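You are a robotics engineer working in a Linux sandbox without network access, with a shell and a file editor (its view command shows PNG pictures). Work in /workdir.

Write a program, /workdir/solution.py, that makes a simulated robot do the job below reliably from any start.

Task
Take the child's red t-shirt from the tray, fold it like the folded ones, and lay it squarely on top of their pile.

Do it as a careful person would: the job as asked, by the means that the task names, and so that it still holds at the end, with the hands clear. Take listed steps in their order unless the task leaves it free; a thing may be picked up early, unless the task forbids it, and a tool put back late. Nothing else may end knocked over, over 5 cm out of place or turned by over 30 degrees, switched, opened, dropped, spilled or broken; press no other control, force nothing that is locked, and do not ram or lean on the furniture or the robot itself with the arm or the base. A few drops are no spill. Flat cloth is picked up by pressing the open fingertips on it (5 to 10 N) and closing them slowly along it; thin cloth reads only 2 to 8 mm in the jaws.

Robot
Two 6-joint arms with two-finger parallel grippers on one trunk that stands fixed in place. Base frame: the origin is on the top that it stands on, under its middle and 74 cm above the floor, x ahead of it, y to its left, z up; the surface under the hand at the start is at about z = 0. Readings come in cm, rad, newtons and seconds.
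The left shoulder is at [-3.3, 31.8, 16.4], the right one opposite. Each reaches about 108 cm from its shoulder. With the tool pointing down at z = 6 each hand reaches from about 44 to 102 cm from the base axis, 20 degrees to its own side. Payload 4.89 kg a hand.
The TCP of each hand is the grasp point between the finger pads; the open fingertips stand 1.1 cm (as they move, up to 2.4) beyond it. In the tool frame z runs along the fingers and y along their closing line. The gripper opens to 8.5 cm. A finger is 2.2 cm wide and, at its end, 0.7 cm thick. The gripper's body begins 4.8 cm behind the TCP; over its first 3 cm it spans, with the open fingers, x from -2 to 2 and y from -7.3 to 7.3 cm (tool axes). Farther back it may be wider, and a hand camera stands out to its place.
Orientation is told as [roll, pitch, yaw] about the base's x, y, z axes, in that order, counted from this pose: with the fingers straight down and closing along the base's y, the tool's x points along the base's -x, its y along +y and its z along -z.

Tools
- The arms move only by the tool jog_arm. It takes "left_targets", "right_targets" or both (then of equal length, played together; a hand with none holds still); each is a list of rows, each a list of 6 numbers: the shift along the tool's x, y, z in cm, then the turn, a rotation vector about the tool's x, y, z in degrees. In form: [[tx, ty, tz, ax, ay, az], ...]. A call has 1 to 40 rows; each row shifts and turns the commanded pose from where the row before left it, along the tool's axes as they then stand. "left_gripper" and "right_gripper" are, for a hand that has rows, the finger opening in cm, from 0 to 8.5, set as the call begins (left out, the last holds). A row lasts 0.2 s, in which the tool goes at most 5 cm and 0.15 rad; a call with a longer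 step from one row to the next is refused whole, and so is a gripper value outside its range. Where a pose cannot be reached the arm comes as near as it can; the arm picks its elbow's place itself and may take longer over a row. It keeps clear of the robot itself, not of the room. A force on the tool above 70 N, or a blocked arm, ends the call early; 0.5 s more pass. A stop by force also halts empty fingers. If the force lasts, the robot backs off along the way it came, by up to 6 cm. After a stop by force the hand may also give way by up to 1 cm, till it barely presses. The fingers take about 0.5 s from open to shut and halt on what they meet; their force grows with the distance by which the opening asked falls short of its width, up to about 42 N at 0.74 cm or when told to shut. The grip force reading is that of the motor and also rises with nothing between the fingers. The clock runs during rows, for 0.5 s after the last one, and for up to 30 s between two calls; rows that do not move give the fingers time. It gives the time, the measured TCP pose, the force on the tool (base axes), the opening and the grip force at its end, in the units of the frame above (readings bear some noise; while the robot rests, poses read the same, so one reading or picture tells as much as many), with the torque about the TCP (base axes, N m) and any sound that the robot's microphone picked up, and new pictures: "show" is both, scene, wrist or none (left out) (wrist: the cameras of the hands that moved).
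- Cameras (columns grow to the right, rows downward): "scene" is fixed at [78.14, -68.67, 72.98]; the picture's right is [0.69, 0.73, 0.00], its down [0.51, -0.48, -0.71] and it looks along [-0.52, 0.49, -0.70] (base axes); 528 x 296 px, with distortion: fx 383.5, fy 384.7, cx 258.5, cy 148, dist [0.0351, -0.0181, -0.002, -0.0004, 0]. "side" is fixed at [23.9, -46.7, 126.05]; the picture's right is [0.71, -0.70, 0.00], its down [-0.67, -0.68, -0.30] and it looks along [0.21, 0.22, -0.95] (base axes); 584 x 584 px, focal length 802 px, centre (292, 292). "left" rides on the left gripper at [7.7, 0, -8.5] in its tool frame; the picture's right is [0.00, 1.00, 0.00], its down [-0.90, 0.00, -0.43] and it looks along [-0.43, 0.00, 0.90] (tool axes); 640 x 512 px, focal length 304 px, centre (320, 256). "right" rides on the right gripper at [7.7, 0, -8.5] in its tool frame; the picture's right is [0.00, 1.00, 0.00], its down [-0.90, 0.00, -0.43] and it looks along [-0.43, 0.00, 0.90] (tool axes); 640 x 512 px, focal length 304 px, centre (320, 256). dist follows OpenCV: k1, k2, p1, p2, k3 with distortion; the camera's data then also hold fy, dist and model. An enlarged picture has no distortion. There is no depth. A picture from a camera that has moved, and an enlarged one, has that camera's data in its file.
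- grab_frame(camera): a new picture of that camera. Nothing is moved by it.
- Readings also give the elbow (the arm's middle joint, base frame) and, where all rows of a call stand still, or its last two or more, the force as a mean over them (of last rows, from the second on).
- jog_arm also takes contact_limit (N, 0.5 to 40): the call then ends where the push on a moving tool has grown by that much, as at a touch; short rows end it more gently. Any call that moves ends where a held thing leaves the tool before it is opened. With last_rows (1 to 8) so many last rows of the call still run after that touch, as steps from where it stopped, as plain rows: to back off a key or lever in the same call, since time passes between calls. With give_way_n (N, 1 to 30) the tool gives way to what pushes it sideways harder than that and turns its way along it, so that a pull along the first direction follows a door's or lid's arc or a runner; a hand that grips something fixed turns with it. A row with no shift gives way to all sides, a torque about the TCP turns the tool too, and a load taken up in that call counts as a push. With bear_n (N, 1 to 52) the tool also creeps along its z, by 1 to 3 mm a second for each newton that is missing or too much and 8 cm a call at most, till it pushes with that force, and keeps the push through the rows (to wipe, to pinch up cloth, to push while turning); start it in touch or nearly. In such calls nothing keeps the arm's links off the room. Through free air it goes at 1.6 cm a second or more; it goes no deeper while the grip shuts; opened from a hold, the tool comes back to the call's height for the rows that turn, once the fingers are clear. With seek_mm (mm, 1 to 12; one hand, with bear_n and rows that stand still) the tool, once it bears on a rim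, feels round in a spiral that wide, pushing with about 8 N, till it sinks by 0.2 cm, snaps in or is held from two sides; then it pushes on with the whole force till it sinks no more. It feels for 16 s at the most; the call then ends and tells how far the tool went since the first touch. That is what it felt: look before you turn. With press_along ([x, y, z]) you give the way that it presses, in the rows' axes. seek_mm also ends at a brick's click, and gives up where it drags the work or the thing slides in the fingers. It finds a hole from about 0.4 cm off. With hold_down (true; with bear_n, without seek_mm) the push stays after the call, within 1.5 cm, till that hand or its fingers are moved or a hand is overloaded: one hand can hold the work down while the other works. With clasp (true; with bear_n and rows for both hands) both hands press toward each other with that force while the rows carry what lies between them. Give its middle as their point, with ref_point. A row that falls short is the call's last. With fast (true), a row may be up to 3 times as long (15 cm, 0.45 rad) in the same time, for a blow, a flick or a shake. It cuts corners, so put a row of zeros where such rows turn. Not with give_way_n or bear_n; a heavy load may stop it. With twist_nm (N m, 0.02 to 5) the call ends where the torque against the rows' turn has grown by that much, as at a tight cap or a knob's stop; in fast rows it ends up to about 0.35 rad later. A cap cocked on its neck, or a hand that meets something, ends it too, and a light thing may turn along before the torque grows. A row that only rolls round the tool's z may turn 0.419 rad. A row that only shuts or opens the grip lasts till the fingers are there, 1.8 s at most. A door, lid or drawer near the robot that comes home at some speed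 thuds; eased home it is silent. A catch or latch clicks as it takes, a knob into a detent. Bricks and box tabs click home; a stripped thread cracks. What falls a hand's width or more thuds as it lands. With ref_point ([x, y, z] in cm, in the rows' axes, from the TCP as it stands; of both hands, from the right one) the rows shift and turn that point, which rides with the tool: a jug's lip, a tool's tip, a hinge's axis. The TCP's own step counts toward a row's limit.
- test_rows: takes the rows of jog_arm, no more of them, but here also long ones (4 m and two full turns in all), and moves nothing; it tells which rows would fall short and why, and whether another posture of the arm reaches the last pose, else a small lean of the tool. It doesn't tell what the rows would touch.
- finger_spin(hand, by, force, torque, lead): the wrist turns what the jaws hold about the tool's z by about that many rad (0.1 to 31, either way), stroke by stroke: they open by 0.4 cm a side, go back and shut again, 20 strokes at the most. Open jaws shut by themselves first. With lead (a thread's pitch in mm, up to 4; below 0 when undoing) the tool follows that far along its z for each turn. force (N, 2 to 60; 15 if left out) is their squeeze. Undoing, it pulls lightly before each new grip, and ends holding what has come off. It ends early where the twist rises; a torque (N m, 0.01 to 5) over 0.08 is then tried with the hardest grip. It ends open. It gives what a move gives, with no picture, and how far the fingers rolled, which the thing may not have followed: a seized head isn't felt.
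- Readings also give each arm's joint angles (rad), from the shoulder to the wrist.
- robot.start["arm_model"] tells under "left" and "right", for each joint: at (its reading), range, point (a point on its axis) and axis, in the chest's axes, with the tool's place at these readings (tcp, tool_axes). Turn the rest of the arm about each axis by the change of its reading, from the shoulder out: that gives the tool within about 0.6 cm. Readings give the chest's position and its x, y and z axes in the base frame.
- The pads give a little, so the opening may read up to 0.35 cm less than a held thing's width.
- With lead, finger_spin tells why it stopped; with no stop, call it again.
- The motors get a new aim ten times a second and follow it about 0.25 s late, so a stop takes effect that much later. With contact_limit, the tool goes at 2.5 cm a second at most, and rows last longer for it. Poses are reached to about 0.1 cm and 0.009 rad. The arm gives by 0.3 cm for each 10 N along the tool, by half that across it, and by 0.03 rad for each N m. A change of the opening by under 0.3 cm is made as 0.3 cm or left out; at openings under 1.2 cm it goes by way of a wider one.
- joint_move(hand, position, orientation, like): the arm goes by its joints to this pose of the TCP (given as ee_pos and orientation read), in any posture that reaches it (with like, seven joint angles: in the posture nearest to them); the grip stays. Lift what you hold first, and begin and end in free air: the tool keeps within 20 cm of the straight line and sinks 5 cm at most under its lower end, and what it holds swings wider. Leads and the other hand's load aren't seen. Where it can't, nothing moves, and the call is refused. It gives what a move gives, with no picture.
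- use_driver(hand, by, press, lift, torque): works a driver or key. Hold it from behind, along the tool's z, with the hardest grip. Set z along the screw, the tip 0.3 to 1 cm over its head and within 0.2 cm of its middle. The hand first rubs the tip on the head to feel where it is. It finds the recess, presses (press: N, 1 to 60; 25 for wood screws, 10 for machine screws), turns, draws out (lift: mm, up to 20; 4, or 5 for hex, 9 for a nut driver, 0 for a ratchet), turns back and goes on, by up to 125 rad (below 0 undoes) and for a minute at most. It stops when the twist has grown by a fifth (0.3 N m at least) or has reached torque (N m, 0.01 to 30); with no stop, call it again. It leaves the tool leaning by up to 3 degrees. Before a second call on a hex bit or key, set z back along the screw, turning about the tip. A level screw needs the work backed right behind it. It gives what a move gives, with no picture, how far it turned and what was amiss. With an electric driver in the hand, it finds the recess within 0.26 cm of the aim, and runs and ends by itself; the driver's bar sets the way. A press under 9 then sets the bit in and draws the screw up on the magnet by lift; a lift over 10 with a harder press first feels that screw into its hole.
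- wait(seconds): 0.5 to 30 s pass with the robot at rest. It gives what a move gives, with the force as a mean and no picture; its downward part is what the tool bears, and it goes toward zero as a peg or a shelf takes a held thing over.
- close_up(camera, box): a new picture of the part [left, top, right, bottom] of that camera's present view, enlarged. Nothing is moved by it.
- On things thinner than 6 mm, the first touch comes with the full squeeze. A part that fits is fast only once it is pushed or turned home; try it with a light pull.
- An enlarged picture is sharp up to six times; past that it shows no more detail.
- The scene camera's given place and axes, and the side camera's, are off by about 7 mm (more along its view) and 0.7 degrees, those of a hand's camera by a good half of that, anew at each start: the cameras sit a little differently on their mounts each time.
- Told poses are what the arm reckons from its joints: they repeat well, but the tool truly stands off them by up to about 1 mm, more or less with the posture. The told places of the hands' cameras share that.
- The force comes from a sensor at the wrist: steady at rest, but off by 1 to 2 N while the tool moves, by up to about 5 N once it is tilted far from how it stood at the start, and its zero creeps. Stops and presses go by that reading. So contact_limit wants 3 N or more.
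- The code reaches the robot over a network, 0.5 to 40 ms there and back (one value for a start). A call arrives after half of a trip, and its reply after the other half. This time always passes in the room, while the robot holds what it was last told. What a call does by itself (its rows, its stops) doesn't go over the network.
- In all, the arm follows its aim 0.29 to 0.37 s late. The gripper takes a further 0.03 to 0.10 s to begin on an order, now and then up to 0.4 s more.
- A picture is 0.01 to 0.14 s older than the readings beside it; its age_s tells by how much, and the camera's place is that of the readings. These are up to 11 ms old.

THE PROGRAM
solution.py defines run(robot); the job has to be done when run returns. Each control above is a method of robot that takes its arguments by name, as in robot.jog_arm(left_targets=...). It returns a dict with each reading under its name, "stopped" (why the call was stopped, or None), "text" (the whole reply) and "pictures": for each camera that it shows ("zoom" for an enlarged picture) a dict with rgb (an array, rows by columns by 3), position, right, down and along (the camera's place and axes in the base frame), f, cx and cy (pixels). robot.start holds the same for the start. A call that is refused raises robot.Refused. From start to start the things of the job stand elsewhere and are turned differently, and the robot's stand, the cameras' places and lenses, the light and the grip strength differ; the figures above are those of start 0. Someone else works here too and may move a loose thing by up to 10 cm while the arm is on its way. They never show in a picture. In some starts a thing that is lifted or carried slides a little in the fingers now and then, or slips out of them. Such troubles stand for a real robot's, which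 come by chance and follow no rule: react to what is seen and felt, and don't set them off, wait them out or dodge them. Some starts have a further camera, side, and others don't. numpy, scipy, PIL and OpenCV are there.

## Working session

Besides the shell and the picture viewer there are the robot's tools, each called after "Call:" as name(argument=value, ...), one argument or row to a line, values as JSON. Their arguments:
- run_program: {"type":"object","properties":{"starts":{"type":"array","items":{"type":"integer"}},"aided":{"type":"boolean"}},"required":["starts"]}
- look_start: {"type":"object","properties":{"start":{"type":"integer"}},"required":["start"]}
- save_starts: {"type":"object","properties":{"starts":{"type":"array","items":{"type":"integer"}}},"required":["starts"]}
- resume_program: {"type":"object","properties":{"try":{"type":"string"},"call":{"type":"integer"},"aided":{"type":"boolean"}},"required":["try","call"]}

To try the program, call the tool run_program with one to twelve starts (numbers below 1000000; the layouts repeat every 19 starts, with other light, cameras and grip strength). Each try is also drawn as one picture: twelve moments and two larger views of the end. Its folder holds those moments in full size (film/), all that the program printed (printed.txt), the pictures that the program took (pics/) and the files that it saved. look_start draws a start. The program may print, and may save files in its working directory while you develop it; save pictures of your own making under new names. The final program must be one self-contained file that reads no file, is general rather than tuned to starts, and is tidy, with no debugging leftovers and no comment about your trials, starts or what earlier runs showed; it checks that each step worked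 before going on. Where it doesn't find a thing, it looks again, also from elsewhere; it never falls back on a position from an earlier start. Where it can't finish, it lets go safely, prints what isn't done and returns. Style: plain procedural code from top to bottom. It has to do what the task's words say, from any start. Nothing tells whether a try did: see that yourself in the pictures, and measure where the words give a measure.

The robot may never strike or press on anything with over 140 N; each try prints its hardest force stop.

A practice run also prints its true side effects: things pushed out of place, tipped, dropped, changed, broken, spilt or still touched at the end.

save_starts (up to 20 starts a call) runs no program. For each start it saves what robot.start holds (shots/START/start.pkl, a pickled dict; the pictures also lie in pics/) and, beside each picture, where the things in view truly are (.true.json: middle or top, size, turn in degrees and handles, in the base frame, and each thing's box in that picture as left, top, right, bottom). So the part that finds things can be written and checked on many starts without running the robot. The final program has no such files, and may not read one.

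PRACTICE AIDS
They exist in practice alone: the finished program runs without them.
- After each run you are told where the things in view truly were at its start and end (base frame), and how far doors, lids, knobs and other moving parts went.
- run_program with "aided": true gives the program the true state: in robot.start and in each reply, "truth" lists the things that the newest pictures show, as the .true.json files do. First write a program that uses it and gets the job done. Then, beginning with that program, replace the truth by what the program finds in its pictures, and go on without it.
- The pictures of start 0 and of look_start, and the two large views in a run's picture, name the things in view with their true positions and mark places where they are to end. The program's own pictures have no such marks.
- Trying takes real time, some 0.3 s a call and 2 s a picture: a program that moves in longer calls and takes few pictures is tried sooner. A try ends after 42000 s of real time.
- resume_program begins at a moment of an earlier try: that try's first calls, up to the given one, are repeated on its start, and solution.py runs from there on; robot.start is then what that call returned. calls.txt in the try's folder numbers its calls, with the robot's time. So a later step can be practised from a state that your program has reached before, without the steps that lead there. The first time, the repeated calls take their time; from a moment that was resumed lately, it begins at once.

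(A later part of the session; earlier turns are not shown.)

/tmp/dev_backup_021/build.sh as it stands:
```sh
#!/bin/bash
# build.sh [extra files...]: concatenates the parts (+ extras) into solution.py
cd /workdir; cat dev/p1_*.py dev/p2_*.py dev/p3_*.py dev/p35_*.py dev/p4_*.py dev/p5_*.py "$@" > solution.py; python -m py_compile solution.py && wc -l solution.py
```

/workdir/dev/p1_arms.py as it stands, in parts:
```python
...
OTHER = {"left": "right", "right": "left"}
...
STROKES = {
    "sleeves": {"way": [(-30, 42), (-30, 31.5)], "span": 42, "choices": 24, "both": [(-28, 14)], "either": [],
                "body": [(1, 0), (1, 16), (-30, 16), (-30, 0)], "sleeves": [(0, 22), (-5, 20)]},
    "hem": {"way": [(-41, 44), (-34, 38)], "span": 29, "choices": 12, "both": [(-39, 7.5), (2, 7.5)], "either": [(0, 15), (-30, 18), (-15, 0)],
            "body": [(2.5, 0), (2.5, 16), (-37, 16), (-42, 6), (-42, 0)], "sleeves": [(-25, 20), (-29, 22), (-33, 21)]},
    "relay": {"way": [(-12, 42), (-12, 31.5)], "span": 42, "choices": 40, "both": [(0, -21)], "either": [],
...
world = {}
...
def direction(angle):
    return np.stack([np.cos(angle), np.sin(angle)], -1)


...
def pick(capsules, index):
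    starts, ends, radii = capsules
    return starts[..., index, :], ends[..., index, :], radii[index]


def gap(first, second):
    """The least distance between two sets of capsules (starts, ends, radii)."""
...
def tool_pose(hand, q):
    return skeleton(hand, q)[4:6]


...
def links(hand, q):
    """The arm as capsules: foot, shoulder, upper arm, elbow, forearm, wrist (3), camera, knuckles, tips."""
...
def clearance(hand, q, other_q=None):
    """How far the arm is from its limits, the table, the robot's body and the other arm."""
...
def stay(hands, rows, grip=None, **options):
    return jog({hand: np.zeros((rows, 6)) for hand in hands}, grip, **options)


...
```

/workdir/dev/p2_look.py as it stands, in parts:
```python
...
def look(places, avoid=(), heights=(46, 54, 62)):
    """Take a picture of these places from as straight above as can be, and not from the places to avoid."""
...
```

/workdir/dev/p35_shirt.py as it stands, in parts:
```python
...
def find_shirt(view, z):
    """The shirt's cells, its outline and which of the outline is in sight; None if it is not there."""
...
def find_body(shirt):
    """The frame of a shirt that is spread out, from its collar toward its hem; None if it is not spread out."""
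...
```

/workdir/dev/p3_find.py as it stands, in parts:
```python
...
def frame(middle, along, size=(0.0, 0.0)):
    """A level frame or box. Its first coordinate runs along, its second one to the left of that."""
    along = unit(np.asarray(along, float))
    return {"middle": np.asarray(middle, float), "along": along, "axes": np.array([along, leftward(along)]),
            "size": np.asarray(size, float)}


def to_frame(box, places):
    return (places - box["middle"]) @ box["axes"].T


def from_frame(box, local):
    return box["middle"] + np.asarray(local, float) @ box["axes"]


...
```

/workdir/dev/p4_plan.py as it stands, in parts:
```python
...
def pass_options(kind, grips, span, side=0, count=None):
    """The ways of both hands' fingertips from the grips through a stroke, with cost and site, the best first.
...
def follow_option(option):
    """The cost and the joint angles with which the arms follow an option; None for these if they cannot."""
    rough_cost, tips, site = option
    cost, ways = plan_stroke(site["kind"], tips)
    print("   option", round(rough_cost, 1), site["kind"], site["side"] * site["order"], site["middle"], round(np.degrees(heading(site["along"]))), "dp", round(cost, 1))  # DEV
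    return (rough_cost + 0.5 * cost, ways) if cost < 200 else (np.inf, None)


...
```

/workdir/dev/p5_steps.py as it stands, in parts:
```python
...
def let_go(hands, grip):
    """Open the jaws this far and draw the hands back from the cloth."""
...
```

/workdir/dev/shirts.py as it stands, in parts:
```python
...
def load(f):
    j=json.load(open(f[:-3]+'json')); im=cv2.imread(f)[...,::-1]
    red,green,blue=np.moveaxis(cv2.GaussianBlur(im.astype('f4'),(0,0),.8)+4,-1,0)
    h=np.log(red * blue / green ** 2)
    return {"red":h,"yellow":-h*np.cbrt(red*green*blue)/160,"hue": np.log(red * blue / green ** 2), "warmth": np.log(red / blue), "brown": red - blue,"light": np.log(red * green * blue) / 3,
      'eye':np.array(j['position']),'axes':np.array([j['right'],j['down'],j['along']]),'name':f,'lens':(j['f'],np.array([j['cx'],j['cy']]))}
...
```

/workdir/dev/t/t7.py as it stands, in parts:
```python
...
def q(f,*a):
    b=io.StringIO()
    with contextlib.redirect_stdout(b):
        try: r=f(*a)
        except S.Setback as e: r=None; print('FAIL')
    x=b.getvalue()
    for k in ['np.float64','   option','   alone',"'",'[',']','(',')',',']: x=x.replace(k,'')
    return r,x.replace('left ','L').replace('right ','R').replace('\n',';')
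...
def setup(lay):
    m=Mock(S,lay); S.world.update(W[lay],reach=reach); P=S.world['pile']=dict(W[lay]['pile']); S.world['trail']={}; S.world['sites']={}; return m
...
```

View /workdir/runs/035_start569/film.png

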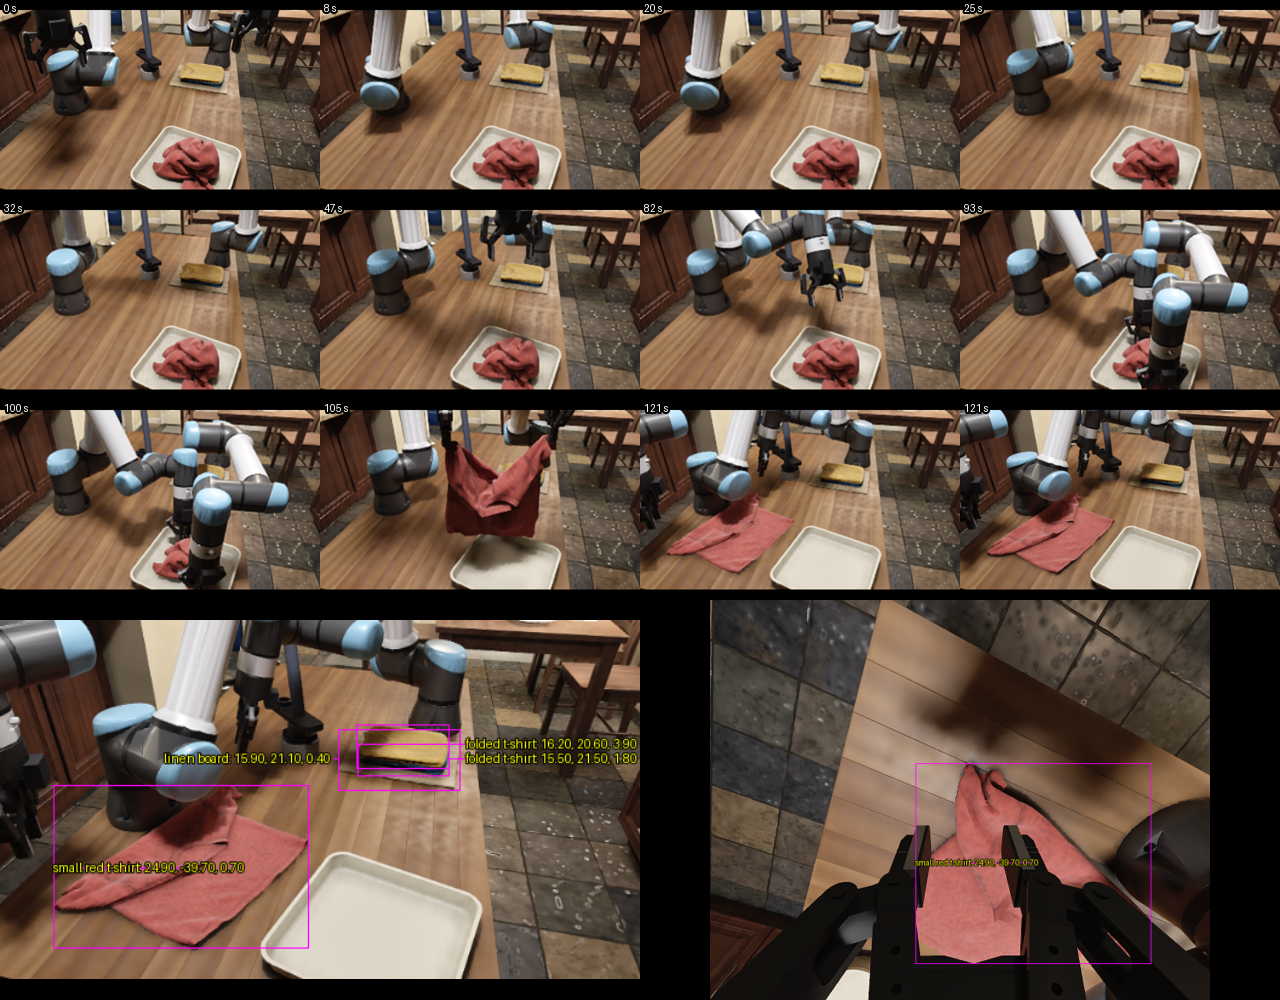

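```bash
cd /workdir/dev/t; cat > t18.py <<'E'
from t7 import *
np.set_printoptions(precision=1,suppress=True,linewidth=200)
m=setup(18); st=pickle.load(open('/workdir/runs/035_start569/state.pkl','rb')); S.world.update({k:st[k] for k in('table','tray','pile')}); S.world['offsets']=dict.fromkeys(S.HANDS,np.zeros(3))
site=S.frame((18,-42),S.direction(np.radians(-155)))
S.world['sites']={('sleeves',-1):[(0,site)],('sleeves',1):[]}
o=S.pass_options('sleeves',np.array([[50.4,-16.0],[68.1,-24.6]]),42,1)
c,ways=S.follow_option(o[0])
def put(qs):
    for h in S.HANDS:
        m.q[h]=qs[h]; m.P[h]=S.tool_pose(h,qs[h])
    S.stay(S.HANDS,1)
put({h:ways[h][-1] for h in S.HANDS}); m.log=[]
def parts(h,q,o):
    arm=S.links(h,q); O=S.links(S.OTHER[h],o)
    G=np.array([[S.gap(S.pick(arm,slice(i,i+1)),S.pick(O,slice(j,j+1))) for j in range(11)] for i in range(11)]); i,j=np.unravel_index(G.argmin(),G.shape)
    M=np.array([S.gap(S.pick(arm,slice(i,i+1)),S.MAST) for i in range(2,11)])
    return 'self %.1f mast %.1f(%d) other %.1f(%d,%d)'%(S.gap(S.pick(arm,slice(5,None)),S.pick(arm,slice(0,3))),M.min(),M.argmin()+2,G.min(),i,j)
S.let_go(S.HANDS,3); n=len(m.log)
cov=np.array(S.STROKES['sleeves']['body']+S.STROKES['sleeves']['sleeves']+[(0,23)])
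real=m.jog_arm
def jj(**k):
    print('CALL at',len(m.log),{a:len(b) for a,b in k.items() if 'targets' in a}); return real(**k)
m.jog_arm=jj
try: S.look(S.from_frame(site,np.r_[cov,cov*(1,-1)]))
except Exception as e: print(repr(e))
for i,r in enumerate(m.log[:40]): print(i,*[ (S.tool_pose(h,r[h])[0],parts(h,r[h],r[S.OTHER[h]])) for h in S.HANDS],np.round(r['left'],2).tolist())
E
cd /workdir; dev/build.sh dev/x_log.py; cd dev/t; OMP_NUM_THREADS=1 python t18.py | sed 's/array//g' | cut -c1-230; cat /workdir/dev/kin.py | head -70
```

```text
1570 solution.py
   option 24.5 sleeves -1 [ 18. -42.] -155 dp 46.4
MOCK clearance -2.3 [([ 10., -20.,  14.]), ([ 27., -61.,  14.])]
CALL at 5 {'left_targets': 30}
MOCK clearance -0.9 [([ 13., -18.,  15.]), ([ 27., -61.,  14.])]
CALL at 35 {'right_targets': 10}
CALL at 45 {'left_targets': 33}
KeyError('f')
0 (([  9.3, -22.4,   3.3]), 'self 26.4 mast 6.0(6) other 5.3(8,0)') (([ 26.9, -61. ,   3.4]), 'self 5.7 mast 27.1(3) other 5.3(0,8)') [1.25, 0.51, 1.88, 2.6, 1.41, 2.49]
1 (([  9.5, -21.9,   6. ]), 'self 26.3 mast 6.5(6) other 5.8(8,0)') (([ 26.9, -61. ,   6.2]), 'self 7.4 mast 22.9(3) other 5.8(0,8)') [1.24, 0.46, 1.88, 2.54, 1.41, 2.48]
2 (([  9.7, -21.4,   8.7]), 'self 26.3 mast 7.0(6) other 5.1(7,2)') (([ 26.9, -61. ,   8.9]), 'self 9.2 mast 19.6(3) other 5.1(2,7)') [1.24, 0.4, 1.88, 2.48, 1.41, 2.48]
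3 (([  9.9, -20.9,  11.4]), 'self 26.4 mast 7.6(6) other 2.6(7,2)') (([ 26.9, -61. ,  11.7]), 'self 11.0 mast 17.2(3) other 2.6(2,7)') [1.23, 0.35, 1.86, 2.42, 1.41, 2.47]
4 (([ 10. , -20.4,  14. ]), 'self 26.5 mast 8.1(6) other 0.3(7,2)') (([ 26.9, -61. ,  14.4]), 'self 12.9 mast 15.5(3) other 0.3(2,7)') [1.22, 0.3, 1.85, 2.36, 1.4, 2.46]
5 (([ 13.2, -17.9,  15.2]), 'self 26.0 mast 10.0(6) other 1.7(8,2)') (([ 26.9, -61. ,  14.4]), 'self 12.9 mast 15.5(3) other 1.7(2,8)') [1.16, 0.24, 1.89, 2.32, 1.42, 2.46]
6 (([ 16.1, -15.1,  16.2]), 'self 25.4 mast 12.0(6) other 2.2(8,2)') (([ 26.9, -61. ,  14.4]), 'self 12.9 mast 15.5(3) other 2.2(2,8)') [1.1, 0.18, 1.93, 2.29, 1.43, 2.45]
7 (([ 18.7, -12. ,  17.1]), 'self 24.7 mast 14.0(6) other 4.4(8,2)') (([ 26.9, -61. ,  14.4]), 'self 12.9 mast 15.5(3) other 4.4(2,8)') [1.04, 0.12, 1.97, 2.26, 1.44, 2.44]
8 (([21. , -8.6, 17.9]), 'self 23.9 mast 15.9(10) other 7.5(8,2)') (([ 26.9, -61. ,  14.4]), 'self 12.9 mast 15.5(3) other 7.5(2,8)') [0.97, 0.05, 2.02, 2.22, 1.45, 2.43]
9 (([23.1, -5. , 18.5]), 'self 23.0 mast 16.9(10) other 10.4(7,3)') (([ 26.9, -61. ,  14.4]), 'self 12.9 mast 15.5(3) other 10.4(3,7)') [0.9, -0.02, 2.06, 2.19, 1.46, 2.42]
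10 (([24.7, -1.2, 19. ]), 'self 22.1 mast 18.0(10) other 13.5(7,3)') (([ 26.9, -61. ,  14.4]), 'self 12.9 mast 15.5(3) other 13.5(3,7)') [0.82, -0.09, 2.11, 2.15, 1.48, 2.42]
11 (([25.9,  2.8, 19.2]), 'self 21.0 mast 19.3(10) other 16.6(7,3)') (([ 26.9, -61. ,  14.4]), 'self 12.9 mast 15.5(3) other 16.6(3,7)') [0.74, -0.17, 2.17, 2.11, 1.49, 2.41]
12 (([27.1,  6.7, 19.4]), 'self 19.9 mast 20.9(10) other 19.9(7,3)') (([ 26.9, -61. ,  14.4]), 'self 12.9 mast 15.5(3) other 19.9(3,7)') [0.66, -0.24, 2.21, 2.07, 1.5, 2.38]
13 (([30.2,  9.4, 20. ]), 'self 20.1 mast 21.9(2) other 23.2(7,3)') (([ 26.9, -61. ,  14.4]), 'self 12.9 mast 15.5(3) other 23.2(3,7)') [0.55, -0.26, 2.21, 2.04, 1.5, 2.29]
14 (([33.1, 12.3, 20.6]), 'self 20.2 mast 21.2(2) other 26.8(7,3)') (([ 26.9, -61. ,  14.4]), 'self 12.9 mast 15.5(3) other 26.8(3,7)') [0.45, -0.28, 2.2, 2.01, 1.5, 2.2]
15 (([35.6, 15.6, 21.3]), 'self 20.4 mast 20.7(2) other 29.6(5,3)') (([ 26.9, -61. ,  14.4]), 'self 12.9 mast 15.5(3) other 29.6(3,5)') [0.34, -0.3, 2.19, 1.98, 1.5, 2.11]
16 (([37.7, 19.1, 21.9]), 'self 20.5 mast 20.4(2) other 32.1(5,3)') (([ 26.9, -61. ,  14.4]), 'self 12.9 mast 15.5(3) other 32.1(3,5)') [0.23, -0.32, 2.19, 1.95, 1.49, 2.02]
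17 (([39.5, 22.9, 22.5]), 'self 20.7 mast 20.1(3) other 34.8(5,3)') (([ 26.9, -61. ,  14.4]), 'self 12.9 mast 15.5(3) other 34.8(3,5)') [0.11, -0.34, 2.18, 1.92, 1.49, 1.92]
18 (([40.8, 26.8, 23.2]), 'self 20.8 mast 18.4(3) other 35.7(3,3)') (([ 26.9, -61. ,  14.4]), 'self 12.9 mast 15.5(3) other 35.7(3,3)') [-0.0, -0.36, 2.18, 1.89, 1.49, 1.82]
19 (([41.6, 30.8, 23.8]), 'self 21.0 mast 16.8(3) other 33.6(3,3)') (([ 26.9, -61. ,  14.4]), 'self 12.9 mast 15.5(3) other 33.6(3,3)') [-0.12, -0.38, 2.17, 1.86, 1.49, 1.72]
20 (([42. , 35. , 24.5]), 'self 21.1 mast 15.3(3) other 31.6(3,3)') (([ 26.9, -61. ,  14.4]), 'self 12.9 mast 15.5(3) other 31.6(3,3)') [-0.24, -0.4, 2.16, 1.82, 1.49, 1.62]
21 (([41.9, 39.1, 25.1]), 'self 21.3 mast 14.1(3) other 29.4(3,3)') (([ 26.9, -61. ,  14.4]), 'self 12.9 mast 15.5(3) other 29.4(3,3)') [-0.36, -0.42, 2.16, 1.79, 1.48, 1.52]
22 (([41.3, 43.2, 25.8]), 'self 21.5 mast 13.1(3) other 27.3(3,3)') (([ 26.9, -61. ,  14.4]), 'self 12.9 mast 15.5(3) other 27.3(3,3)') [-0.49, -0.44, 2.15, 1.75, 1.48, 1.41]
23 (([40.1, 47.1, 26.5]), 'self 21.1 mast 12.7(3) other 25.2(3,3)') (([ 26.9, -61. ,  14.4]), 'self 12.9 mast 15.5(3) other 25.2(3,3)') [-0.62, -0.47, 2.14, 1.72, 1.48, 1.3]
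24 (([38.5, 50.9, 27.1]), 'self 20.7 mast 12.9(3) other 23.1(3,3)') (([ 26.9, -61. ,  14.4]), 'self 12.9 mast 15.5(3) other 23.1(3,3)') [-0.75, -0.49, 2.14, 1.68, 1.48, 1.19]
25 (([36.5, 54.5, 27.8]), 'self 20.2 mast 13.8(3) other 21.3(3,3)') (([ 26.9, -61. ,  14.4]), 'self 12.9 mast 15.5(3) other 21.3(3,3)') [-0.88, -0.51, 2.13, 1.65, 1.48, 1.08]
26 (([33.9, 57.7, 28.5]), 'self 19.8 mast 14.4(3) other 19.9(3,3)') (([ 26.9, -61. ,  14.4]), 'self 12.9 mast 15.5(3) other 19.9(3,3)') [-1.03, -0.54, 2.12, 1.61, 1.47, 0.96]
27 (([31. , 60.6, 29.2]), 'self 19.4 mast 14.2(3) other 19.3(3,3)') (([ 26.9, -61. ,  14.4]), 'self 12.9 mast 15.5(3) other 19.3(3,3)') [-1.17, -0.56, 2.12, 1.57, 1.47, 0.83]
28 (([27.6, 63. , 29.8]), 'self 19.0 mast 13.3(3) other 19.5(3,3)') (([ 26.9, -61. ,  14.4]), 'self 12.9 mast 15.5(3) other 19.5(3,3)') [-1.32, -0.59, 2.11, 1.53, 1.47, 0.7]
29 (([24. , 64.9, 30.5]), 'self 18.7 mast 13.5(3) other 20.7(3,3)') (([ 26.9, -61. ,  14.4]), 'self 12.9 mast 15.5(3) other 20.7(3,3)') [-1.48, -0.62, 2.1, 1.48, 1.47, 0.57]
30 (([20.1, 66.2, 31.2]), 'self 18.3 mast 15.1(3) other 21.1(3,3)') (([ 26.9, -61. ,  14.4]), 'self 12.9 mast 15.5(3) other 21.1(3,3)') [-1.65, -0.65, 2.09, 1.44, 1.46, 0.43]
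31 (([16. , 66.9, 31.9]), 'self 18.0 mast 18.2(3) other 20.4(3,3)') (([ 26.9, -61. ,  14.4]), 'self 12.9 mast 15.5(3) other 20.4(3,3)') [-1.83, -0.68, 2.08, 1.39, 1.46, 0.28]
32 (([11.9, 66.9, 32.6]), 'self 17.6 mast 22.6(3) other 21.2(3,3)') (([ 26.9, -61. ,  14.4]), 'self 12.9 mast 15.5(3) other 21.2(3,3)') [-2.02, -0.71, 2.07, 1.33, 1.46, 0.11]
33 (([11.3, 67.8, 33.4]), 'self 19.7 mast 21.7(3) other 21.7(3,3)') (([ 26.9, -61. ,  14.4]), 'self 12.9 mast 15.5(3) other 21.7(3,3)') [-1.96, -0.67, 2.04, 1.36, 1.51, 0.06]
34 (([10.9, 68.8, 34.2]), 'self 21.5 mast 20.9(3) other 22.6(3,3)') (([ 26.9, -61. ,  14.4]), 'self 12.9 mast 15.5(3) other 22.6(3,3)') [-1.9, -0.62, 2.0, 1.38, 1.57, 0.0]
35 (([10.9, 68.8, 34.2]), 'self 21.5 mast 20.9(3) other 21.7(3,3)') (([ 29.2, -58. ,  16.3]), 'self 14.2 mast 14.7(3) other 21.7(3,3)') [-1.9, -0.62, 2.0, 1.38, 1.57, 0.0]
36 (([10.9, 68.8, 34.2]), 'self 21.5 mast 20.9(3) other 22.2(3,3)') (([ 31.1, -54.8,  18.3]), 'self 14.7 mast 12.6(3) other 22.2(3,3)') [-1.9, -0.62, 2.0, 1.38, 1.57, 0.0]
37 (([10.9, 68.8, 34.2]), 'self 21.5 mast 20.9(3) other 24.1(3,3)') (([ 32.5, -51.2,  20.3]), 'self 15.3 mast 10.2(3) other 24.1(3,3)') [-1.9, -0.62, 2.0, 1.38, 1.57, 0.0]
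38 (([10.9, 68.8, 34.2]), 'self 21.5 mast 20.9(3) other 27.1(3,3)') (([ 33.2, -47.6,  22.4]), 'self 15.4 mast 9.5(3) other 27.1(3,3)') [-1.9, -0.62, 2.0, 1.38, 1.57, 0.0]
39 (([10.9, 68.8, 34.2]), 'self 21.5 mast 20.9(3) other 30.8(3,3)') (([ 33.4, -43.8,  24.5]), 'self 15.7 mast 10.7(3) other 30.8(3,3)') [-1.9, -0.62, 2.0, 1.38, 1.57, 0.0]
import numpy as np
from scipy.spatial.transform import Rotation as Rot
R0=np.diag([-1.,1,-1]); UP=np.array([0,0,1.])
SIGN={'left':-1,'right':1}
BASE={'left':np.array([6,42,16.4]),'right':np.array([6,-42,16.4])}
L1,L2,LAT,L3,L4=42.5,39.2,13.35,10.0,24.2
def wrap(a): return (a+np.pi)%(2*np.pi)-np.pi
def fk(h,q):
    q=np.asarray(q,float); s=SIGN[h]; q0,q1,_,q3,q4,q5,q6=[q[...,i,None] for i in range(7)]
    ph=s*q0; u=np.concatenate([np.cos(ph),np.sin(ph),0*ph],-1); n=s*np.cross(UP,u)
    el=BASE[h]+L1*(np.sin(q1)*u+np.cos(q1)*UP); w1=el+L2*(np.sin(q1+q3)*u+np.cos(q1+q3)*UP)
    th=q1+q3-q4; e=np.cos(th)*u-np.sin(th)*UP; d0=-np.cos(th)*UP-np.sin(th)*u
    d=np.sin(q5)*d0+np.cos(q5)*n; w2=w1+LAT*n; w3=w2+L3*e
    x=-e*np.cos(q6)+s*np.cross(d,-e)*np.sin(q6)
    return dict(u=u,n=n,el=el,w1=w1,w2=w2,w3=w3,e=e,p=w3+L4*d,R=np.stack([x,np.cross(d,x),d],-1))
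def ik(h,p,R,flip=1):
    s=SIGN[h]; p=np.asarray(p,float); d=R[...,2]; w=p-L4*d-BASE[h]
    rho=np.hypot(w[...,0],w[...,1])
    with np.errstate(invalid='ignore'):
        ph=wrap(np.arctan2(w[...,1],w[...,0])-s*np.arcsin(LAT/rho))
        u=np.stack([np.cos(ph),np.sin(ph),0*ph],-1); n=s*np.cross(UP,u)
        q5=flip*np.arccos(np.clip((d*n).sum(-1),-1,1)); d0=(d-np.cos(q5)[...,None]*n)/np.sin(q5)[...,None]
        th=np.arctan2(-(d0*u).sum(-1),-d0[...,2]); e=np.cos(th)[...,None]*u-np.sin(th)[...,None]*UP
        r=(w*u).sum(-1)-L3*np.cos(th); z=w[...,2]+L3*np.sin(th)
        q3=np.arccos((r*r+z*z-L1*L1-L2*L2)/(2*L1*L2))
        q1=np.arctan2(r,z)-np.arctan2(L2*np.sin(q3),L1+L2*np.cos(q3))
        q4=wrap(q1+q3-th-1.8)+1.8
        x=R[...,0]; q6=s*np.arctan2((np.cross(d,-e)*x).sum(-1),(-e*x).sum(-1))
    return np.stack([s*ph,q1,0*q1,q3,q4,q5,q6],-1)
LO=np.array([-2.967,-1.658,-1,.035,-1.152,-2.967,-3.054]); HI=np.array([2.967,1.955,1,2.862,4.765,2.967,3.054])
def seg_dist(P,a,b):
    ab=b-a; t=np.clip(((P-a)*ab).sum(-1)/(ab*ab).sum(-1),0,1)
    return np.linalg.norm(P-a-t[...,None]*ab,axis=-1)
def parts(h,q,opening=8.5):
    f=fk(h,q); n,el,w1,w2,w3,e,p=[f[k] for k in ('n','el','w1','w2','w3','e','p')]; x,y,d=[f['R'][...,i] for i in range(3)]
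    b=BASE[h]+0*n; g=opening/2
    return dict(
     base=(b*[1,1,0],b+2*UP,7.0), shoulder=(b,b+15*n,6.2), upper=(b+13.8*n,el+13.8*n,5.4), elbow=(el+15*n,el,6.0),
     fore=(el+.7*n,w1+.7*n,4.3), w1=(w1-1*n,w2,4.2), w2=(w2-2*e,w3,4.2), w3=(w3-2*d,p-9*d,4.2),
     knuckle=(p-6.5*d-(1+g)*y,p-6.5*d+(1+g)*y,2.4), f1=(p-4*d+(g+.8)*y,p+d+(g+.2)*y,1.2), f2=(p-4*d-(g+.8)*y,p+d-(g+.2)*y,1.2),
     cam=(p-12*d+4*x,p-10*d+8.4*x,2.4))
MAST=dict(pole=(np.array([0,0,8.]),np.array([-15.5,0,80.]),1.8),foot=(np.array([0,0,0.]),np.array([0,0,4.]),5.),clamp=(np.array([-8,0,8.]),np.array([5,0,8.]),3.),head=(np.array([-15,0,80.]),np.array([-11,0,88.]),4.))
def cap_dist(A,B):
    a,b,r=A; c,d,s=B; u=b-a; v=d-c; w=a-c
    uu,vv,uv,uw,vw=[(i*j).sum(-1) for i,j in ((u,u),(v,v),(u,v),(u,w),(v,w))]
    t=np.clip((uv*vw-vv*uw)/np.maximum(uu*vv-uv*uv,1e-9),0,1)
    k=np.clip((uv*t+vw)/vv,0,1); t=np.clip((uv*k-uw)/uu,0,1)
    return np.linalg.norm(w+t[...,None]*u-k[...,None]*v,axis=-1)-r-s
def parts(h,q,opening=8.5):
    f=fk(h,q); n,el,w1,w2,w3,e,p=[f[k] for k in ('n','el','w1','w2','w3','e','p')]; x,y,d=[f['R'][...,i] for i in range(3)]
    b=BASE[h]+0*n; g=opening/2
    return dict(
     base=(b*[1,1,0],b+UP,7.6), shoulder=(b,b+14.1*n,6.0), upper=(b+13.9*n,el+13.9*n,5.0), elbow=(el+15.7*n,el-n,6.1),
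     fore=(el+.7*n,w1+.7*n,4.3), w1=(w1-1.6*n,w2,4.6), w2=(w2-2.4*e,w3,4.1), w3=(w3-2.1*d,p-9*d,4.0),
     knuckle=(p-6.5*d-(1+g)*y,p-6.5*d+(1+g)*y,2.4), f1=(p-4*d+(g+.8)*y,p+d+(g+.2)*y,.9), f2=(p-4*d-(g+.8)*y,p+d-(g+.2)*y,.9),
     cam=(p-12*d+4*x,p-10.5*d+8.2*x,1.8))
MAST=dict(pole=(np.array([.3,0,8.]),np.array([-17,0,82.]),1.8),foot=(np.array([0,0,0.]),np.array([0,0,5.]),5.4))
def clear(h,q,opening=5):
    P=parts(h,q,opening); o=[]
    for a in ['w3','knuckle','f1','f2','cam','w1','w2']:
        for b in ('base','shoulder','upper'): o.append(cap_dist(P[a],P[b])-2.2)
    for a in list(P)[2:]:
        for b in MAST: o.append(cap_dist(P[a],MAST[b])-1.5)
    o.append(np.minimum(q-LO,HI-q)[...,[0,1,3,4,5]].min(-1)*20)
    return np.nan_to_num(np.min(o,0),nan=-9)
def between(ql,qr,opening=4):
    A,B=parts('left',ql,opening),parts('right',qr,opening)
    return np.nan_to_num(np.min([cap_dist(A[a],B[b]) for a in A for b in B],0),nan=-9)
```

```bash
cd /workdir; cat dev/x_probe.py | head -50; grep -rl "test_rows" runs/*/solution.py dev/*.py 2>/dev/null | head; ls runs | head -20
```

```text
def run(robot):
    import pickle, re, os, time
    world.update(robot=robot, reading=robot.start)
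    rng = np.random.default_rng(int(os.getcwd().split('start')[-1])); data = []; t0 = time.time()
    def rand(hand, n, zlo, near=None):
        p = np.c_[rng.uniform(-60, 70, n), rng.uniform(-60, 60, n), rng.uniform(zlo, 48, n)]
        if near is not None: p[:, :2] = near + rng.normal(size=(n, 2)) * 16
        R = leaning(rng.uniform(0, 2 * np.pi, n), rng.normal(size=n) * .3, rng.normal(size=n) * .3, 0)
        q = joints_for(hand, p, R); return q[np.isfinite(q).all(1) & (abs(q[:, 5]) < 2.8)]
    def arm_gap(hand, q, oq): return gap(pick(links(hand, q), slice(2, None)), links(OTHER[hand], oq)) - KEEP_OFF
    for conf in range(14):
        for hand in HANDS:
            for k in range(20):
                q = rand(hand, 300, 22, np.array([(38, 0), (38, 0), (-35, 5)][conf % 3]) if rng.random() < .75 else SHOULDER[hand][:2] * [1, .7])
                q = q[(clearance(hand, q) > 4) & (arm_gap(hand, q, joints(OTHER[hand])) > 12)]
                if not len(q): continue
                r = free_route(hand, q[0])
                if r is None or arm_gap(hand, r, joints(OTHER[hand])).min() < 8: continue
                try: follow(poses({hand: even_rows(hand, r)}), grip=[8.5, 4, 0][rng.integers(3)])
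                except Setback as e: print(e, world["reading"]["text"][:200])
                break
        for hand in HANDS:
            q0, oq = joints(hand), joints(OTHER[hand]); done = 0
            for kind in ('arm', 'self'):
                goals = rand(hand, 3000, 3, pose(OTHER[hand])[0][:2] if kind == 'arm' else SHOULDER[hand][:2] * [1, .6])
                c = arm_gap(hand, goals, oq) if kind == 'arm' else clearance(hand, goals)
                goals = goals[(c < -2) & (c > -8) & (abs(goals - q0).max(1) < 2.6)]; done = 0
                for g in goals[:150]:
                    way = np.linspace(q0, g, 300); a, s = arm_gap(hand, way, oq), clearance(hand, way)
                    c, o = (a, s) if kind == 'arm' else (s, a)
                    i1 = np.argmax(c < -2); i0 = np.argmax(c < (9 if kind == 'arm' else 3.5))
                    if i0 < 2 or o[:i1 + 1].min() < (3.5 if kind == 'arm' else 9): continue
                    idx = np.unique(np.r_[np.linspace(0, i0, 17)[1:], np.linspace(i0, i1, 24)].astype(int))
                    p, R = pose(hand); rows = []
                    for P, Q in zip(*tool_pose(hand, way[idx])):
                        rows.append(np.r_[R.T @ (P - p), np.degrees(Rotation.from_matrix(R.T @ Q).as_rotvec())].tolist()); p, R = P, Q
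                    try: t = robot.test_rows(**{hand + '_targets': rows})['text']
                    except robot.Refused as e: continue
                    data.append(dict(hand=hand, kind=kind, way=way[idx], oq=oq, text=t, open=(world["reading"][hand + "_opening"], world["reading"][OTHER[hand] + "_opening"])))
                    done += 1
                    if done >= (14 if kind == 'arm' else 10): break
        pickle.dump(data, open('probe.pkl', 'wb'))
        if time.time() - t0 > 420: break
    print(len(data))
runs/002_start0/solution.py
runs/002_start2/solution.py
runs/006_start2/solution.py
runs/006_start28/solution.py
runs/006_start47/solution.py
runs/006_start66/solution.py
runs/006_start85/solution.py
runs/006_start9/solution.py
runs/007_start2/solution.py
runs/007_start21/solution.py
002_start0
002_start2
003_start2
004_start0
005_start11
005_start13
005_start14
005_start16
005_start18
005_start2
005_start3
005_start5
005_start6
005_start7
005_start8
006_start2
006_start28
006_start47
006_start66
006_start85
```

```bash
cd /workdir; ls runs/*/probe.pkl; cat > dev/t/t19.py <<'E'
from t7 import *
import re
D=[d for f in glob.glob('/workdir/runs/*/probe.pkl') for d in pickle.load(open(f,'rb'))]
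print(len(D)); print(D[0]['text'][:400]); out={'arm':[],'self':[]}
for d in D:
    m=re.search(r'[Rr]ows? (\d+)',d['text'])
    if not m: continue
    i=int(m.group(1))-1; q=d['way'][i]; h=d['hand']
    if d['kind']=='arm':
        arm=S.links(h,q); O=S.links(S.OTHER[h],d['oq'])
        G=np.array([[S.gap(S.pick(arm,slice(i,i+1)),S.pick(O,slice(j,j+1))) for j in range(11)] for i in range(11)]); a,b=np.unravel_index(G.argmin(),G.shape)
        out['arm'].append((round(G.min(),1),int(a),int(b)))
    else: out['self'].append((round(float(S.clearance(h,q))+2.6,1),))
for k,v in out.items(): v.sort(reverse=True); print(k,len(v),np.percentile([x[0] for x in v],[10,50,90,97,99]),[tuple(map(float,x)) for x in v[:14]])
E
cd dev/t; python t19.py
```

```text
runs/007_start2/probe.pkl
runs/007_start21/probe.pkl
runs/007_start59/probe.pkl
runs/007_start78/probe.pkl
runs/017_start399/probe.pkl
runs/017_start400/probe.pkl
runs/017_start408/probe.pkl
runs/017_start414/probe.pkl
6084Traceback (most recent call last):
  File "/workdir/dev/t/t19.py", line 4, in <module>
    print(len(D)); print(D[0]['text'][:400]); out={'arm':[],'self':[]}
                         ~~~~^^^^^^^^
TypeError: tuple indices must be integers or slices, not str
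```

```bash
cd /workdir/dev/t; sed -i 's#runs/\*/probe#runs/017*/probe#' t19.py; python t19.py
```

```text
2364
left hand would fall short: row 39 (row 39: the arm would meet the other arm; short by 0.4 cm and 0.0 rad; no clear posture reaches the last pose from here; it does with the tool turned by [-0.14, 0.209, -0.052] rad about the base axes)
arm 322 [-0.5    0.6    1.89   2.737  3.279] [(3.8, 8.0, 3.0), (3.6, 10.0, 2.0), (3.4, 7.0, 1.0), (3.3, 9.0, 3.0), (3.2, 9.0, 1.0), (3.0, 7.0, 2.0), (2.9, 7.0, 4.0), (2.8, 7.0, 4.0), (2.8, 7.0, 4.0), (2.8, 3.0, 7.0), (2.7, 10.0, 1.0), (2.7, 9.0, 4.0), (2.7, 7.0, 4.0), (2.7, 7.0, 3.0)]
self 658 [0.1  1.5  2.43 2.9  3.1 ] [(3.5,), (3.4,), (3.3,), (3.2,), (3.1,), (3.1,), (3.1,), (3.1,), (3.1,), (3.1,), (3.1,), (3.0,), (3.0,), (3.0,)]
```

```bash
cd /workdir; grep -v -E "apart|hover" runs/035_start565/log.txt | cut -c1-150 | head -80; grep folding runs/035_start55[3467]/log.txt | cut -c1-120
```

```text
 14.9   19    calibrate left [-0.1  0.5] 0.83
 32.0   35    calibrate right [-0.5  0.1] 0.81
 57.3   63    pile (array([-20.1,  49.3]), array([22.55, 18.4 ]), np.float64(60.0))
 61.0  199    option 13.0 relay -1 [-34.  16.] -105 dp 23.0
 61.0  204    option 5.5 sleeves -1 [-46.  22.] 125 dp 6.0
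 61.0  210    option 15.3 relay -1 [-28.  16.] -100 dp 17.7
 61.0  214    option 5.3 sleeves -1 [-46.  22.] 125 dp 7.8
 61.0  219    option 14.6 relay -1 [-38.  10.] -105 dp 38.8
 61.0  225    option 16.8 relay -1 [-28.  16.] -100 dp 8.0
 61.0  228    option 4.4 sleeves 1 [-22.   0.] -35 dp 5.7
 61.0  234    option 17.1 relay -1 [-34.  16.] -105 dp 13.8
 61.0  239    option 16.5 relay -1 [-36.   8.] -95 dp 28.7
 61.0  239    planned 28.1
 61.0  239 pass sleeves 1 [[18.5, -0.2], [38.3, 1.5]] relay -1 [-28.  16.] -100
113.7  421    pinch [('left', 0.4, [38.3, 1.5, 3.1], 1), ('right', 0.4, [18.5, -0.1, 3.1], 0)]
136.2  746       folding [ 1.1  1.1  5.5 19.9 31.1 37.5]
136.2  749       folding [ 1.1  1.1  9.9 16.5 33.3 32.3]
136.2  756       folding [ 1.1  1.1  8.1 11.6 37.3 47. ]
136.2  763       folding [ 1.1  1.1  4.4 32.  45.7 44.2]
136.2  766       folding [ 1.1  1.1  4.4  5.  54.5 51. ]
136.2  772       folding [ 1.1  1.1  3.8  4.7  inf 83.4]
136.2  776       folding [ 1.1  1.1  5.5  8.  50.2 44.9]
136.2  783       folding [ 1.1  1.1 15.4  5.5 63.2 67.7]
136.2  789       folding [ 9.9  1.1  1.6  7.3 69.7 82.5]
136.2  796       folding [  9.7   5.1   1.1   1.1  25.7 105.4]
136.2  802       folding [  7.4   7.1   1.1   1.1  35.3 161.4]
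136.2  807       folding [  1.1   1.1   1.1   1.1  41.1 109.4]
136.2  812       folding [ 1.1  1.1  1.1  1.1 50.2  inf]
136.2  817       folding [ 19.1   7.7   1.1   1.1  20.7 104.9]
136.2  822       folding [  4.1   3.6   1.1   1.1  32.9 153.2]
136.2  828       folding [  1.1   1.1   1.1   1.1  40.8 139.1]
136.2  834       folding [16.4  8.1  1.1  1.1 33.6 95.6]
136.2  839       folding [18.6 13.3  1.1  1.1 22.9  inf]
136.2  842    option 20.5 sleeves -1 [-46.  22.] 125 dp inf
136.2  843    option 20.8 sleeves -1 [-44.  20.] 135 dp inf
136.2  844    option 21.9 sleeves -1 [-56.  32.] 145 dp inf
136.2  845    option 23.0 sleeves -1 [-50.  26.] 120 dp inf
136.2  846    option 21.6 sleeves -1 [-42.  16.] 155 dp inf
136.2  847    option 23.8 sleeves -1 [-50.  24.] 135 dp inf
136.2  848    option 23.5 sleeves -1 [-52.  26.] 145 dp inf
136.2  849    option 25.3 sleeves -1 [-58.  34.] 135 dp inf
136.2  850    option 23.3 sleeves -1 [-54.  28.] 155 dp inf
136.2  851    option 22.6 sleeves -1 [-46.  20.] 150 dp inf
136.2  852    option 22.6 sleeves -1 [-46.  18.] 165 dp inf
136.2  853    option 28.0 sleeves -1 [-60.  32.] 155 dp inf
136.2  854    option 26.4 sleeves -1 [-40.  18.] 145 dp inf
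136.2  854    option 24.2 sleeves -1 [-50.  22.] 160 dp inf
136.2  855    option 25.8 sleeves -1 [-42.  12.] 170 dp inf
136.2  856    option 24.3 sleeves -1 [-48.  16.] 175 dp inf
136.2  857    option 29.8 sleeves -1 [-44.  24.] 115 dp inf
136.2  858    option 26.6 sleeves -1 [-52.  20.] 170 dp inf
136.2  859    option 26.8 sleeves -1 [-44.  10.] 180 dp inf
136.2  860    option 28.5 sleeves -1 [-48.  10.] -170 dp inf
136.2  861    option 30.1 sleeves -1 [-46.   4.] -165 dp inf
136.2  862    option 34.1 sleeves -1 [-40.  10.] 160 dp inf
136.2  863    option 9.1 sleeves 1 [-30.  20.] 35 dp 11.4
136.2  865    option 137.2 hem 1 [-16.   4.] -25 dp inf
136.2  866    option 140.0 hem 1 [-20.   2.] -35 dp inf
136.2  868    option 151.6 hem -1 [-54.  22.] 150 dp 2.4
136.2  869    option 6.3 sleeves 1 [-20.   2.] -25 dp 6.5
136.2  870    option 141.3 hem 1 [-16.   4.] -25 dp inf
136.2  872    option 151.6 hem -1 [-54.  22.] 150 dp 2.2
136.2  873    option 7.1 sleeves 1 [-24.   6.] -20 dp 7.2
136.2  875    option 142.4 hem 1 [-16.   4.] -25 dp inf
136.2  876    option 151.7 hem -1 [-54.  22.] 150 dp 2.1
136.2  878    option 6.3 sleeves 1 [-18.  -4.] -30 dp 6.0
136.2  878    option 143.6 hem 1 [-16.   4.] -25 dp inf
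136.2  880    option 151.2 hem -1 [-54.  22.] 150 dp 1.5
136.2  882    option 7.9 sleeves 1 [-26.  18.] 25 dp 9.0
136.2  883    option 142.4 hem 1 [-16.   4.] -25 dp inf
136.2  885    option 151.5 hem -1 [-54.  22.] 150 dp 1.6
136.2  885    planned 161.3
136.2  885 pass sleeves 1 [[-6.5, 13.1], [-48.8, 21.3]] sleeves 1 [-18.  -4.] -30
200.4  996    pinch [('left', 0.33, [-6.6, 13.0, 2.6], 0), ('right', 0.4, [-48.8, 21.3, 2.6], 0)]
213.6 1150    option 151.2 hem -1 [-54.  22.] 150 dp 1.6
213.6 1150    planned 152.0
213.6 1150 pass hem 1 [[-47.8, -1.1], [-32.3, 22.6]] hem -1 [-54.  22.] 150
233.5 1239    pinch [('left', 0.24, [-32.3, 22.4, 2.7], 0), ('right', 0.35, [-47.7, -0.9, 2.6], 1)]
247.2 1367    flat? [43.1 32.5] [3.1 4.2] [-2.8 -1.7] 1.6 1361.0
247.2 1367    neck [22, 22, 27, 27, 40, 44, 68, 130, 87, 62, 52, 49, 39, 30, 32, 33, 36, 35, 43, 58, 47, 32, 31, 40, 39, 29, 29, 44, 43, 28, 44, 46, 4
runs/035_start553/log.txt: 61.0  195       folding [ 1.1  1.1  9.9 36.8 49.2 49.5]
runs/035_start553/log.txt: 61.0  215       folding [ 1.1  1.1  5.9 20.7 37.4 42.6]
runs/035_start553/log.txt: 61.0  224       folding [ 1.1  1.1  7.8 13.1 24.  37.7]
runs/035_start553/log.txt: 61.0  239       folding [ 1.1  1.1  4.3  3.9  inf 78.5]
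runs/035_start553/log.txt: 61.0  249       folding [ 1.1  1.1  4.7  6.  55.5 56.9]
runs/035_start553/log.txt: 61.0  262       folding [ 1.1  1.1  9.1 11.5 37.7 55.9]
runs/035_start553/log.txt: 61.0  277       folding [ 1.1  1.1  7.  37.3 54.5 51. ]
runs/035_start553/log.txt: 61.0  291       folding [ 1.1  1.1  9.3 46.1 74.  59.3]
runs/035_start553/log.txt: 61.0  302       folding [ 3.8  1.1  1.1  1.1  inf 89. ]
runs/035_start553/log.txt: 61.0  315       folding [ 1.1  1.1  3.3  5.1  inf 97.6]
runs/035_start553/log.txt: 61.0  329       folding [ 10.3   5.6   1.1   1.1  31.6 146.9]
runs/035_start553/log.txt: 61.0  338       folding [  5.1   7.9   1.1   1.1  37.2 168.5]
runs/035_start553/log.txt: 61.0  342       folding [ 1.1  2.6  1.1  1.1 44.8  inf]
runs/035_start553/log.txt: 61.0  351       folding [ 23.   15.    1.1   1.1  25.7 151.1]
runs/035_start553/log.txt: 61.0  357       folding [ 1.1  1.1  1.1  1.7 45.4  inf]
runs/035_start553/log.txt: 61.0  361       folding [18.2 35.1  1.1  1.1 35.3  inf]
runs/035_start553/log.txt: 61.0  366       folding [ 5.1  4.9  1.1  1.1 48.9  inf]
runs/035_start553/log.txt: 61.0  374       folding [ 1.1  1.1  1.1  1.1 41.1  inf]
runs/035_start553/log.txt: 61.0  381       folding [  1.1   1.1   1.2   7.4  64.2 184.1]
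runs/035_start553/log.txt: 61.0  390       folding [ 1.1  1.1  1.6 10.1 58.8  inf]
runs/035_start553/log.txt: 61.0  394       folding [ 2.9  2.7  1.1  1.1 51.8  inf]
runs/035_start553/log.txt: 61.0  403       folding [ 40.6  11.1   1.1   1.1  27.9 147.3]
runs/035_start554/log.txt:133.2  613       folding [ 1.1  1.1  6.2 28.8 39.3 45.1]
runs/035_start554/log.txt:133.2  619       folding [ 1.1  1.1  6.4 10.  34.4 49.6]
runs/035_start554/log.txt:133.2  624       folding [ 1.1  1.1  8.3 15.8 31.  42.3]
runs/035_start554/log.txt:133.2  631       folding [ 1.1  1.1  5.4  5.9  inf 73.1]
runs/035_start554/log.txt:133.2  635       folding [ 1.1  1.1  4.3  4.6  inf 58.9]
runs/035_start554/log.txt:133.2  641       folding [ 1.1  1.1 10.3 38.3 55.3 55.8]
runs/035_start554/log.txt:133.2  648       folding [  1.1   1.1   2.1   1.5   inf 100.4]
runs/035_start554/log.txt:133.2  655       folding [ 1.1  1.1 11.6 40.9 73.2 61.4]
runs/035_start554/log.txt:133.2  660       folding [  7.4   7.1   1.1   1.1  35.3 163.2]
runs/035_start554/log.txt:133.2  663       folding [ 1.9  6.7  1.1  1.1 44.5  inf]
runs/035_start554/log.txt:133.2  668       folding [ 11.3   7.9   1.1   1.1  33.8 165.7]
runs/035_start554/log.txt:133.2  670       folding [ 1.1  2.3  1.1  1.1 51.4  inf]
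runs/035_start554/log.txt:133.2  675       folding [ 1.1  1.1  1.1  5.4 49.3  inf]
runs/035_start554/log.txt:133.2  680       folding [20.1 18.3  1.1  1.1 47.   inf]
runs/035_start554/log.txt:133.2  682       folding [12.3 38.8  1.1  1.1 63.5  inf]
runs/035_start554/log.txt:133.2  689       folding [36.3 12.9  1.1  1.1 25.7  inf]
runs/035_start554/log.txt:133.2  692       folding [ 1.1  1.1  1.2  9.9 57.7  inf]
runs/035_start556/log.txt: 46.6  166       folding [ 1.1  1.1  1.1  1.1  inf 37.1]
runs/035_start556/log.txt: 46.6  179       folding [ 1.1 11.3  3.5 16.   9.7 49.3]
runs/035_start556/log.txt: 46.6  201       folding [ 3.1  1.5  1.1  1.1  inf 37.6]
runs/035_start556/log.txt: 46.6  213       folding [ 1.1  1.7  3.6 37.5 23.1 51.3]
runs/035_start556/log.txt: 46.6  231       folding [ 1.1  2.9  1.1  1.1  inf 42.6]
runs/035_start556/log.txt: 46.6  251       folding [ 1.1 19.8  3.4 12.5  7.2 61. ]
runs/035_start556/log.txt: 46.6  259       folding [ 1.9 41.4  1.6  7.3 24.  43.6]
runs/035_start556/log.txt: 46.6  275       folding [ 1.1  1.1  1.1  1.1 60.3 42.7]
runs/035_start556/log.txt: 46.6  285       folding [ 1.1  1.1  1.1  1.1 23.8 32.7]
runs/035_start556/log.txt: 46.6  306       folding [ 1.1  1.5  5.   inf 43.3 63.1]
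runs/035_start556/log.txt: 46.6  315       folding [10.   3.  30.7  1.1 22.1 36.4]
runs/035_start556/log.txt: 46.6  323       folding [50.4  5.8  1.6  1.1  inf 11.9]
runs/035_start556/log.txt: 46.6  331       folding [28.5  4.   9.7  1.1 -4.8 18.1]
runs/035_start556/log.txt: 46.6  339       folding [36.1  3.8  3.5  1.1  inf 14.4]
runs/035_start556/log.txt: 46.6  345       folding [41.   5.7  1.9  1.1 12.4 16.8]
runs/035_start557/log.txt: 60.5  201       folding [ 1.1  1.1  4.4 32.  45.7 47.5]
runs/035_start557/log.txt: 60.5  212       folding [ 1.1  1.1  5.5 25.2 45.2 42.3]
runs/035_start557/log.txt: 60.5  224       folding [ 1.1  1.1  4.6  5.2 52.3 52.8]
runs/035_start557/log.txt: 60.5  239       folding [ 1.1  1.1  2.9  2.9  inf 68.9]
runs/035_start557/log.txt: 60.5  252       folding [ 1.1  1.1  3.1 49.6 62.8 53.9]
runs/035_start557/log.txt: 60.5  260       folding [ 1.1  1.1  9.3 17.2 25.4 38. ]
runs/035_start557/log.txt: 60.5  275       folding [ 1.1  1.1  9.5 15.2 40.1 42.1]
runs/035_start557/log.txt: 60.5  283       folding [ 2.3  1.1  3.5  6.  57.8 54.7]
runs/035_start557/log.txt: 60.5  297       folding [ 1.1  1.1  2.   inf 78.6 63.9]
runs/035_start557/log.txt: 60.5  304       folding [ 1.1  1.1  3.5 15.6 51.9 50.3]
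runs/035_start557/log.txt: 60.5  319       folding [ 9.7  5.1  1.1  1.1 25.7  inf]
runs/035_start557/log.txt: 60.5  332       folding [  3.9   3.    1.1   1.1  30.8 100.3]
runs/035_start557/log.txt: 60.5  344       folding [16.   7.1  1.1  1.1 21.6  inf]
runs/035_start557/log.txt: 60.5  355       folding [ 1.1  1.1  1.1  1.1 43.8  inf]
runs/035_start557/log.txt: 60.5  364       folding [  1.1   1.1   1.1   1.1  40.1 104.3]
runs/035_start557/log.txt: 60.5  375       folding [ 13.8   7.2   1.1   1.1  62.7 102.6]
runs/035_start557/log.txt: 60.5  384       folding [  2.4   2.9   1.1   1.1  37.5 109.4]
runs/035_start557/log.txt: 60.5  394       folding [ 10.1   6.2   1.1   1.1   inf 101.7]
runs/035_start557/log.txt: 60.5  404       folding [ 1.1  1.1  1.1  1.1 48.2  inf]
runs/035_start557/log.txt: 60.5  414       folding [30.7 11.9  1.1  1.1 17.4  inf]
runs/035_start557/log.txt: 60.5  425       folding [21.4 12.1  1.1  1.1  inf  inf]
```

```bash
cd /workdir; cat > dev/t/t20.py <<'E'
# where the flat shirt comes to lie in the frame of the hem site; where the hem corners lie in the frame of the sleeves site
import sys,re; sys.path.insert(0,'/workdir/dev')
from data import *; from shirts import load
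np.set_printoptions(precision=1,suppress=True)
for r in sorted(sum([glob.glob('/workdir/runs/%s*'%a) for a in sys.argv[1:]],[])):
    st=pickle.load(open(r+'/state.pkl','rb')); S.world['table']=st['table']; S.shown=lambda v,p,z=0:np.ones(p.shape[:-1],bool)
    calls=[l.split() for l in open(r+'/calls.txt') if 'grab_frame' in l]; site=None; prev=None
    for l in open(r+'/log.txt'):
        m=re.search(r'pass \w+ -?1 (\[\[.*\]\]) (\w+) (-?1) \[(.*)\] (-?\d+)',l)
        if m:
            prev=site; site=dict(S.frame(list(map(float,m.group(4).split())),S.direction(np.radians(int(m.group(5))))),kind=m.group(2),sense=m.group(3))
            if prev and prev['kind']!='hem': print('   ',r[-3:],'grips after',prev['kind'],S.to_frame(prev,np.array(eval(m.group(1)))).round(1).tolist())
        if 'flat?' in l:
            t=float(l.split()[0]); k=[int(c[0]) for c in calls if abs(float(c[1])-t)<.15]
            f=glob.glob(r+'/pics/%03d_*.png'%k[0])[0]; s=S.find_shirt(dict(load(f),hand=0),.5); b=S.find_body(s)
            c=S.to_frame(site,b['middle']); h=S.to_frame(site,S.from_frame(b,(b['size'][0],0))); loc=S.to_frame(b,s['cells'])
            print(r[-3:],site['kind'],site['sense'],'collar',c,'hem',h,'top',[loc[loc[:,0]<d,1].mean().round(1).item() for d in(2,4,6,9)],'bottom',loc[loc[:,0]>b['size'][0]-8,1].mean().round(1))
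E
python dev/t/t20.py 033 035
```

```text
    532 grips after sleeves [[-24.6, -11.5], [-21.8, 15.8]]Traceback (most recent call last):
  File "/workdir/dev/t/t20.py", line 15, in <module>
    f=glob.glob(r+'/pics/%03d_*.png'%k[0])[0]; s=S.find_shirt(dict(load(f),hand=0),.5); b=S.find_body(s)
      ~~~~~~~~~~~~~~~~~~~~~~~~~~~~~~~~~~~~^^^
IndexError: list index out of range
```

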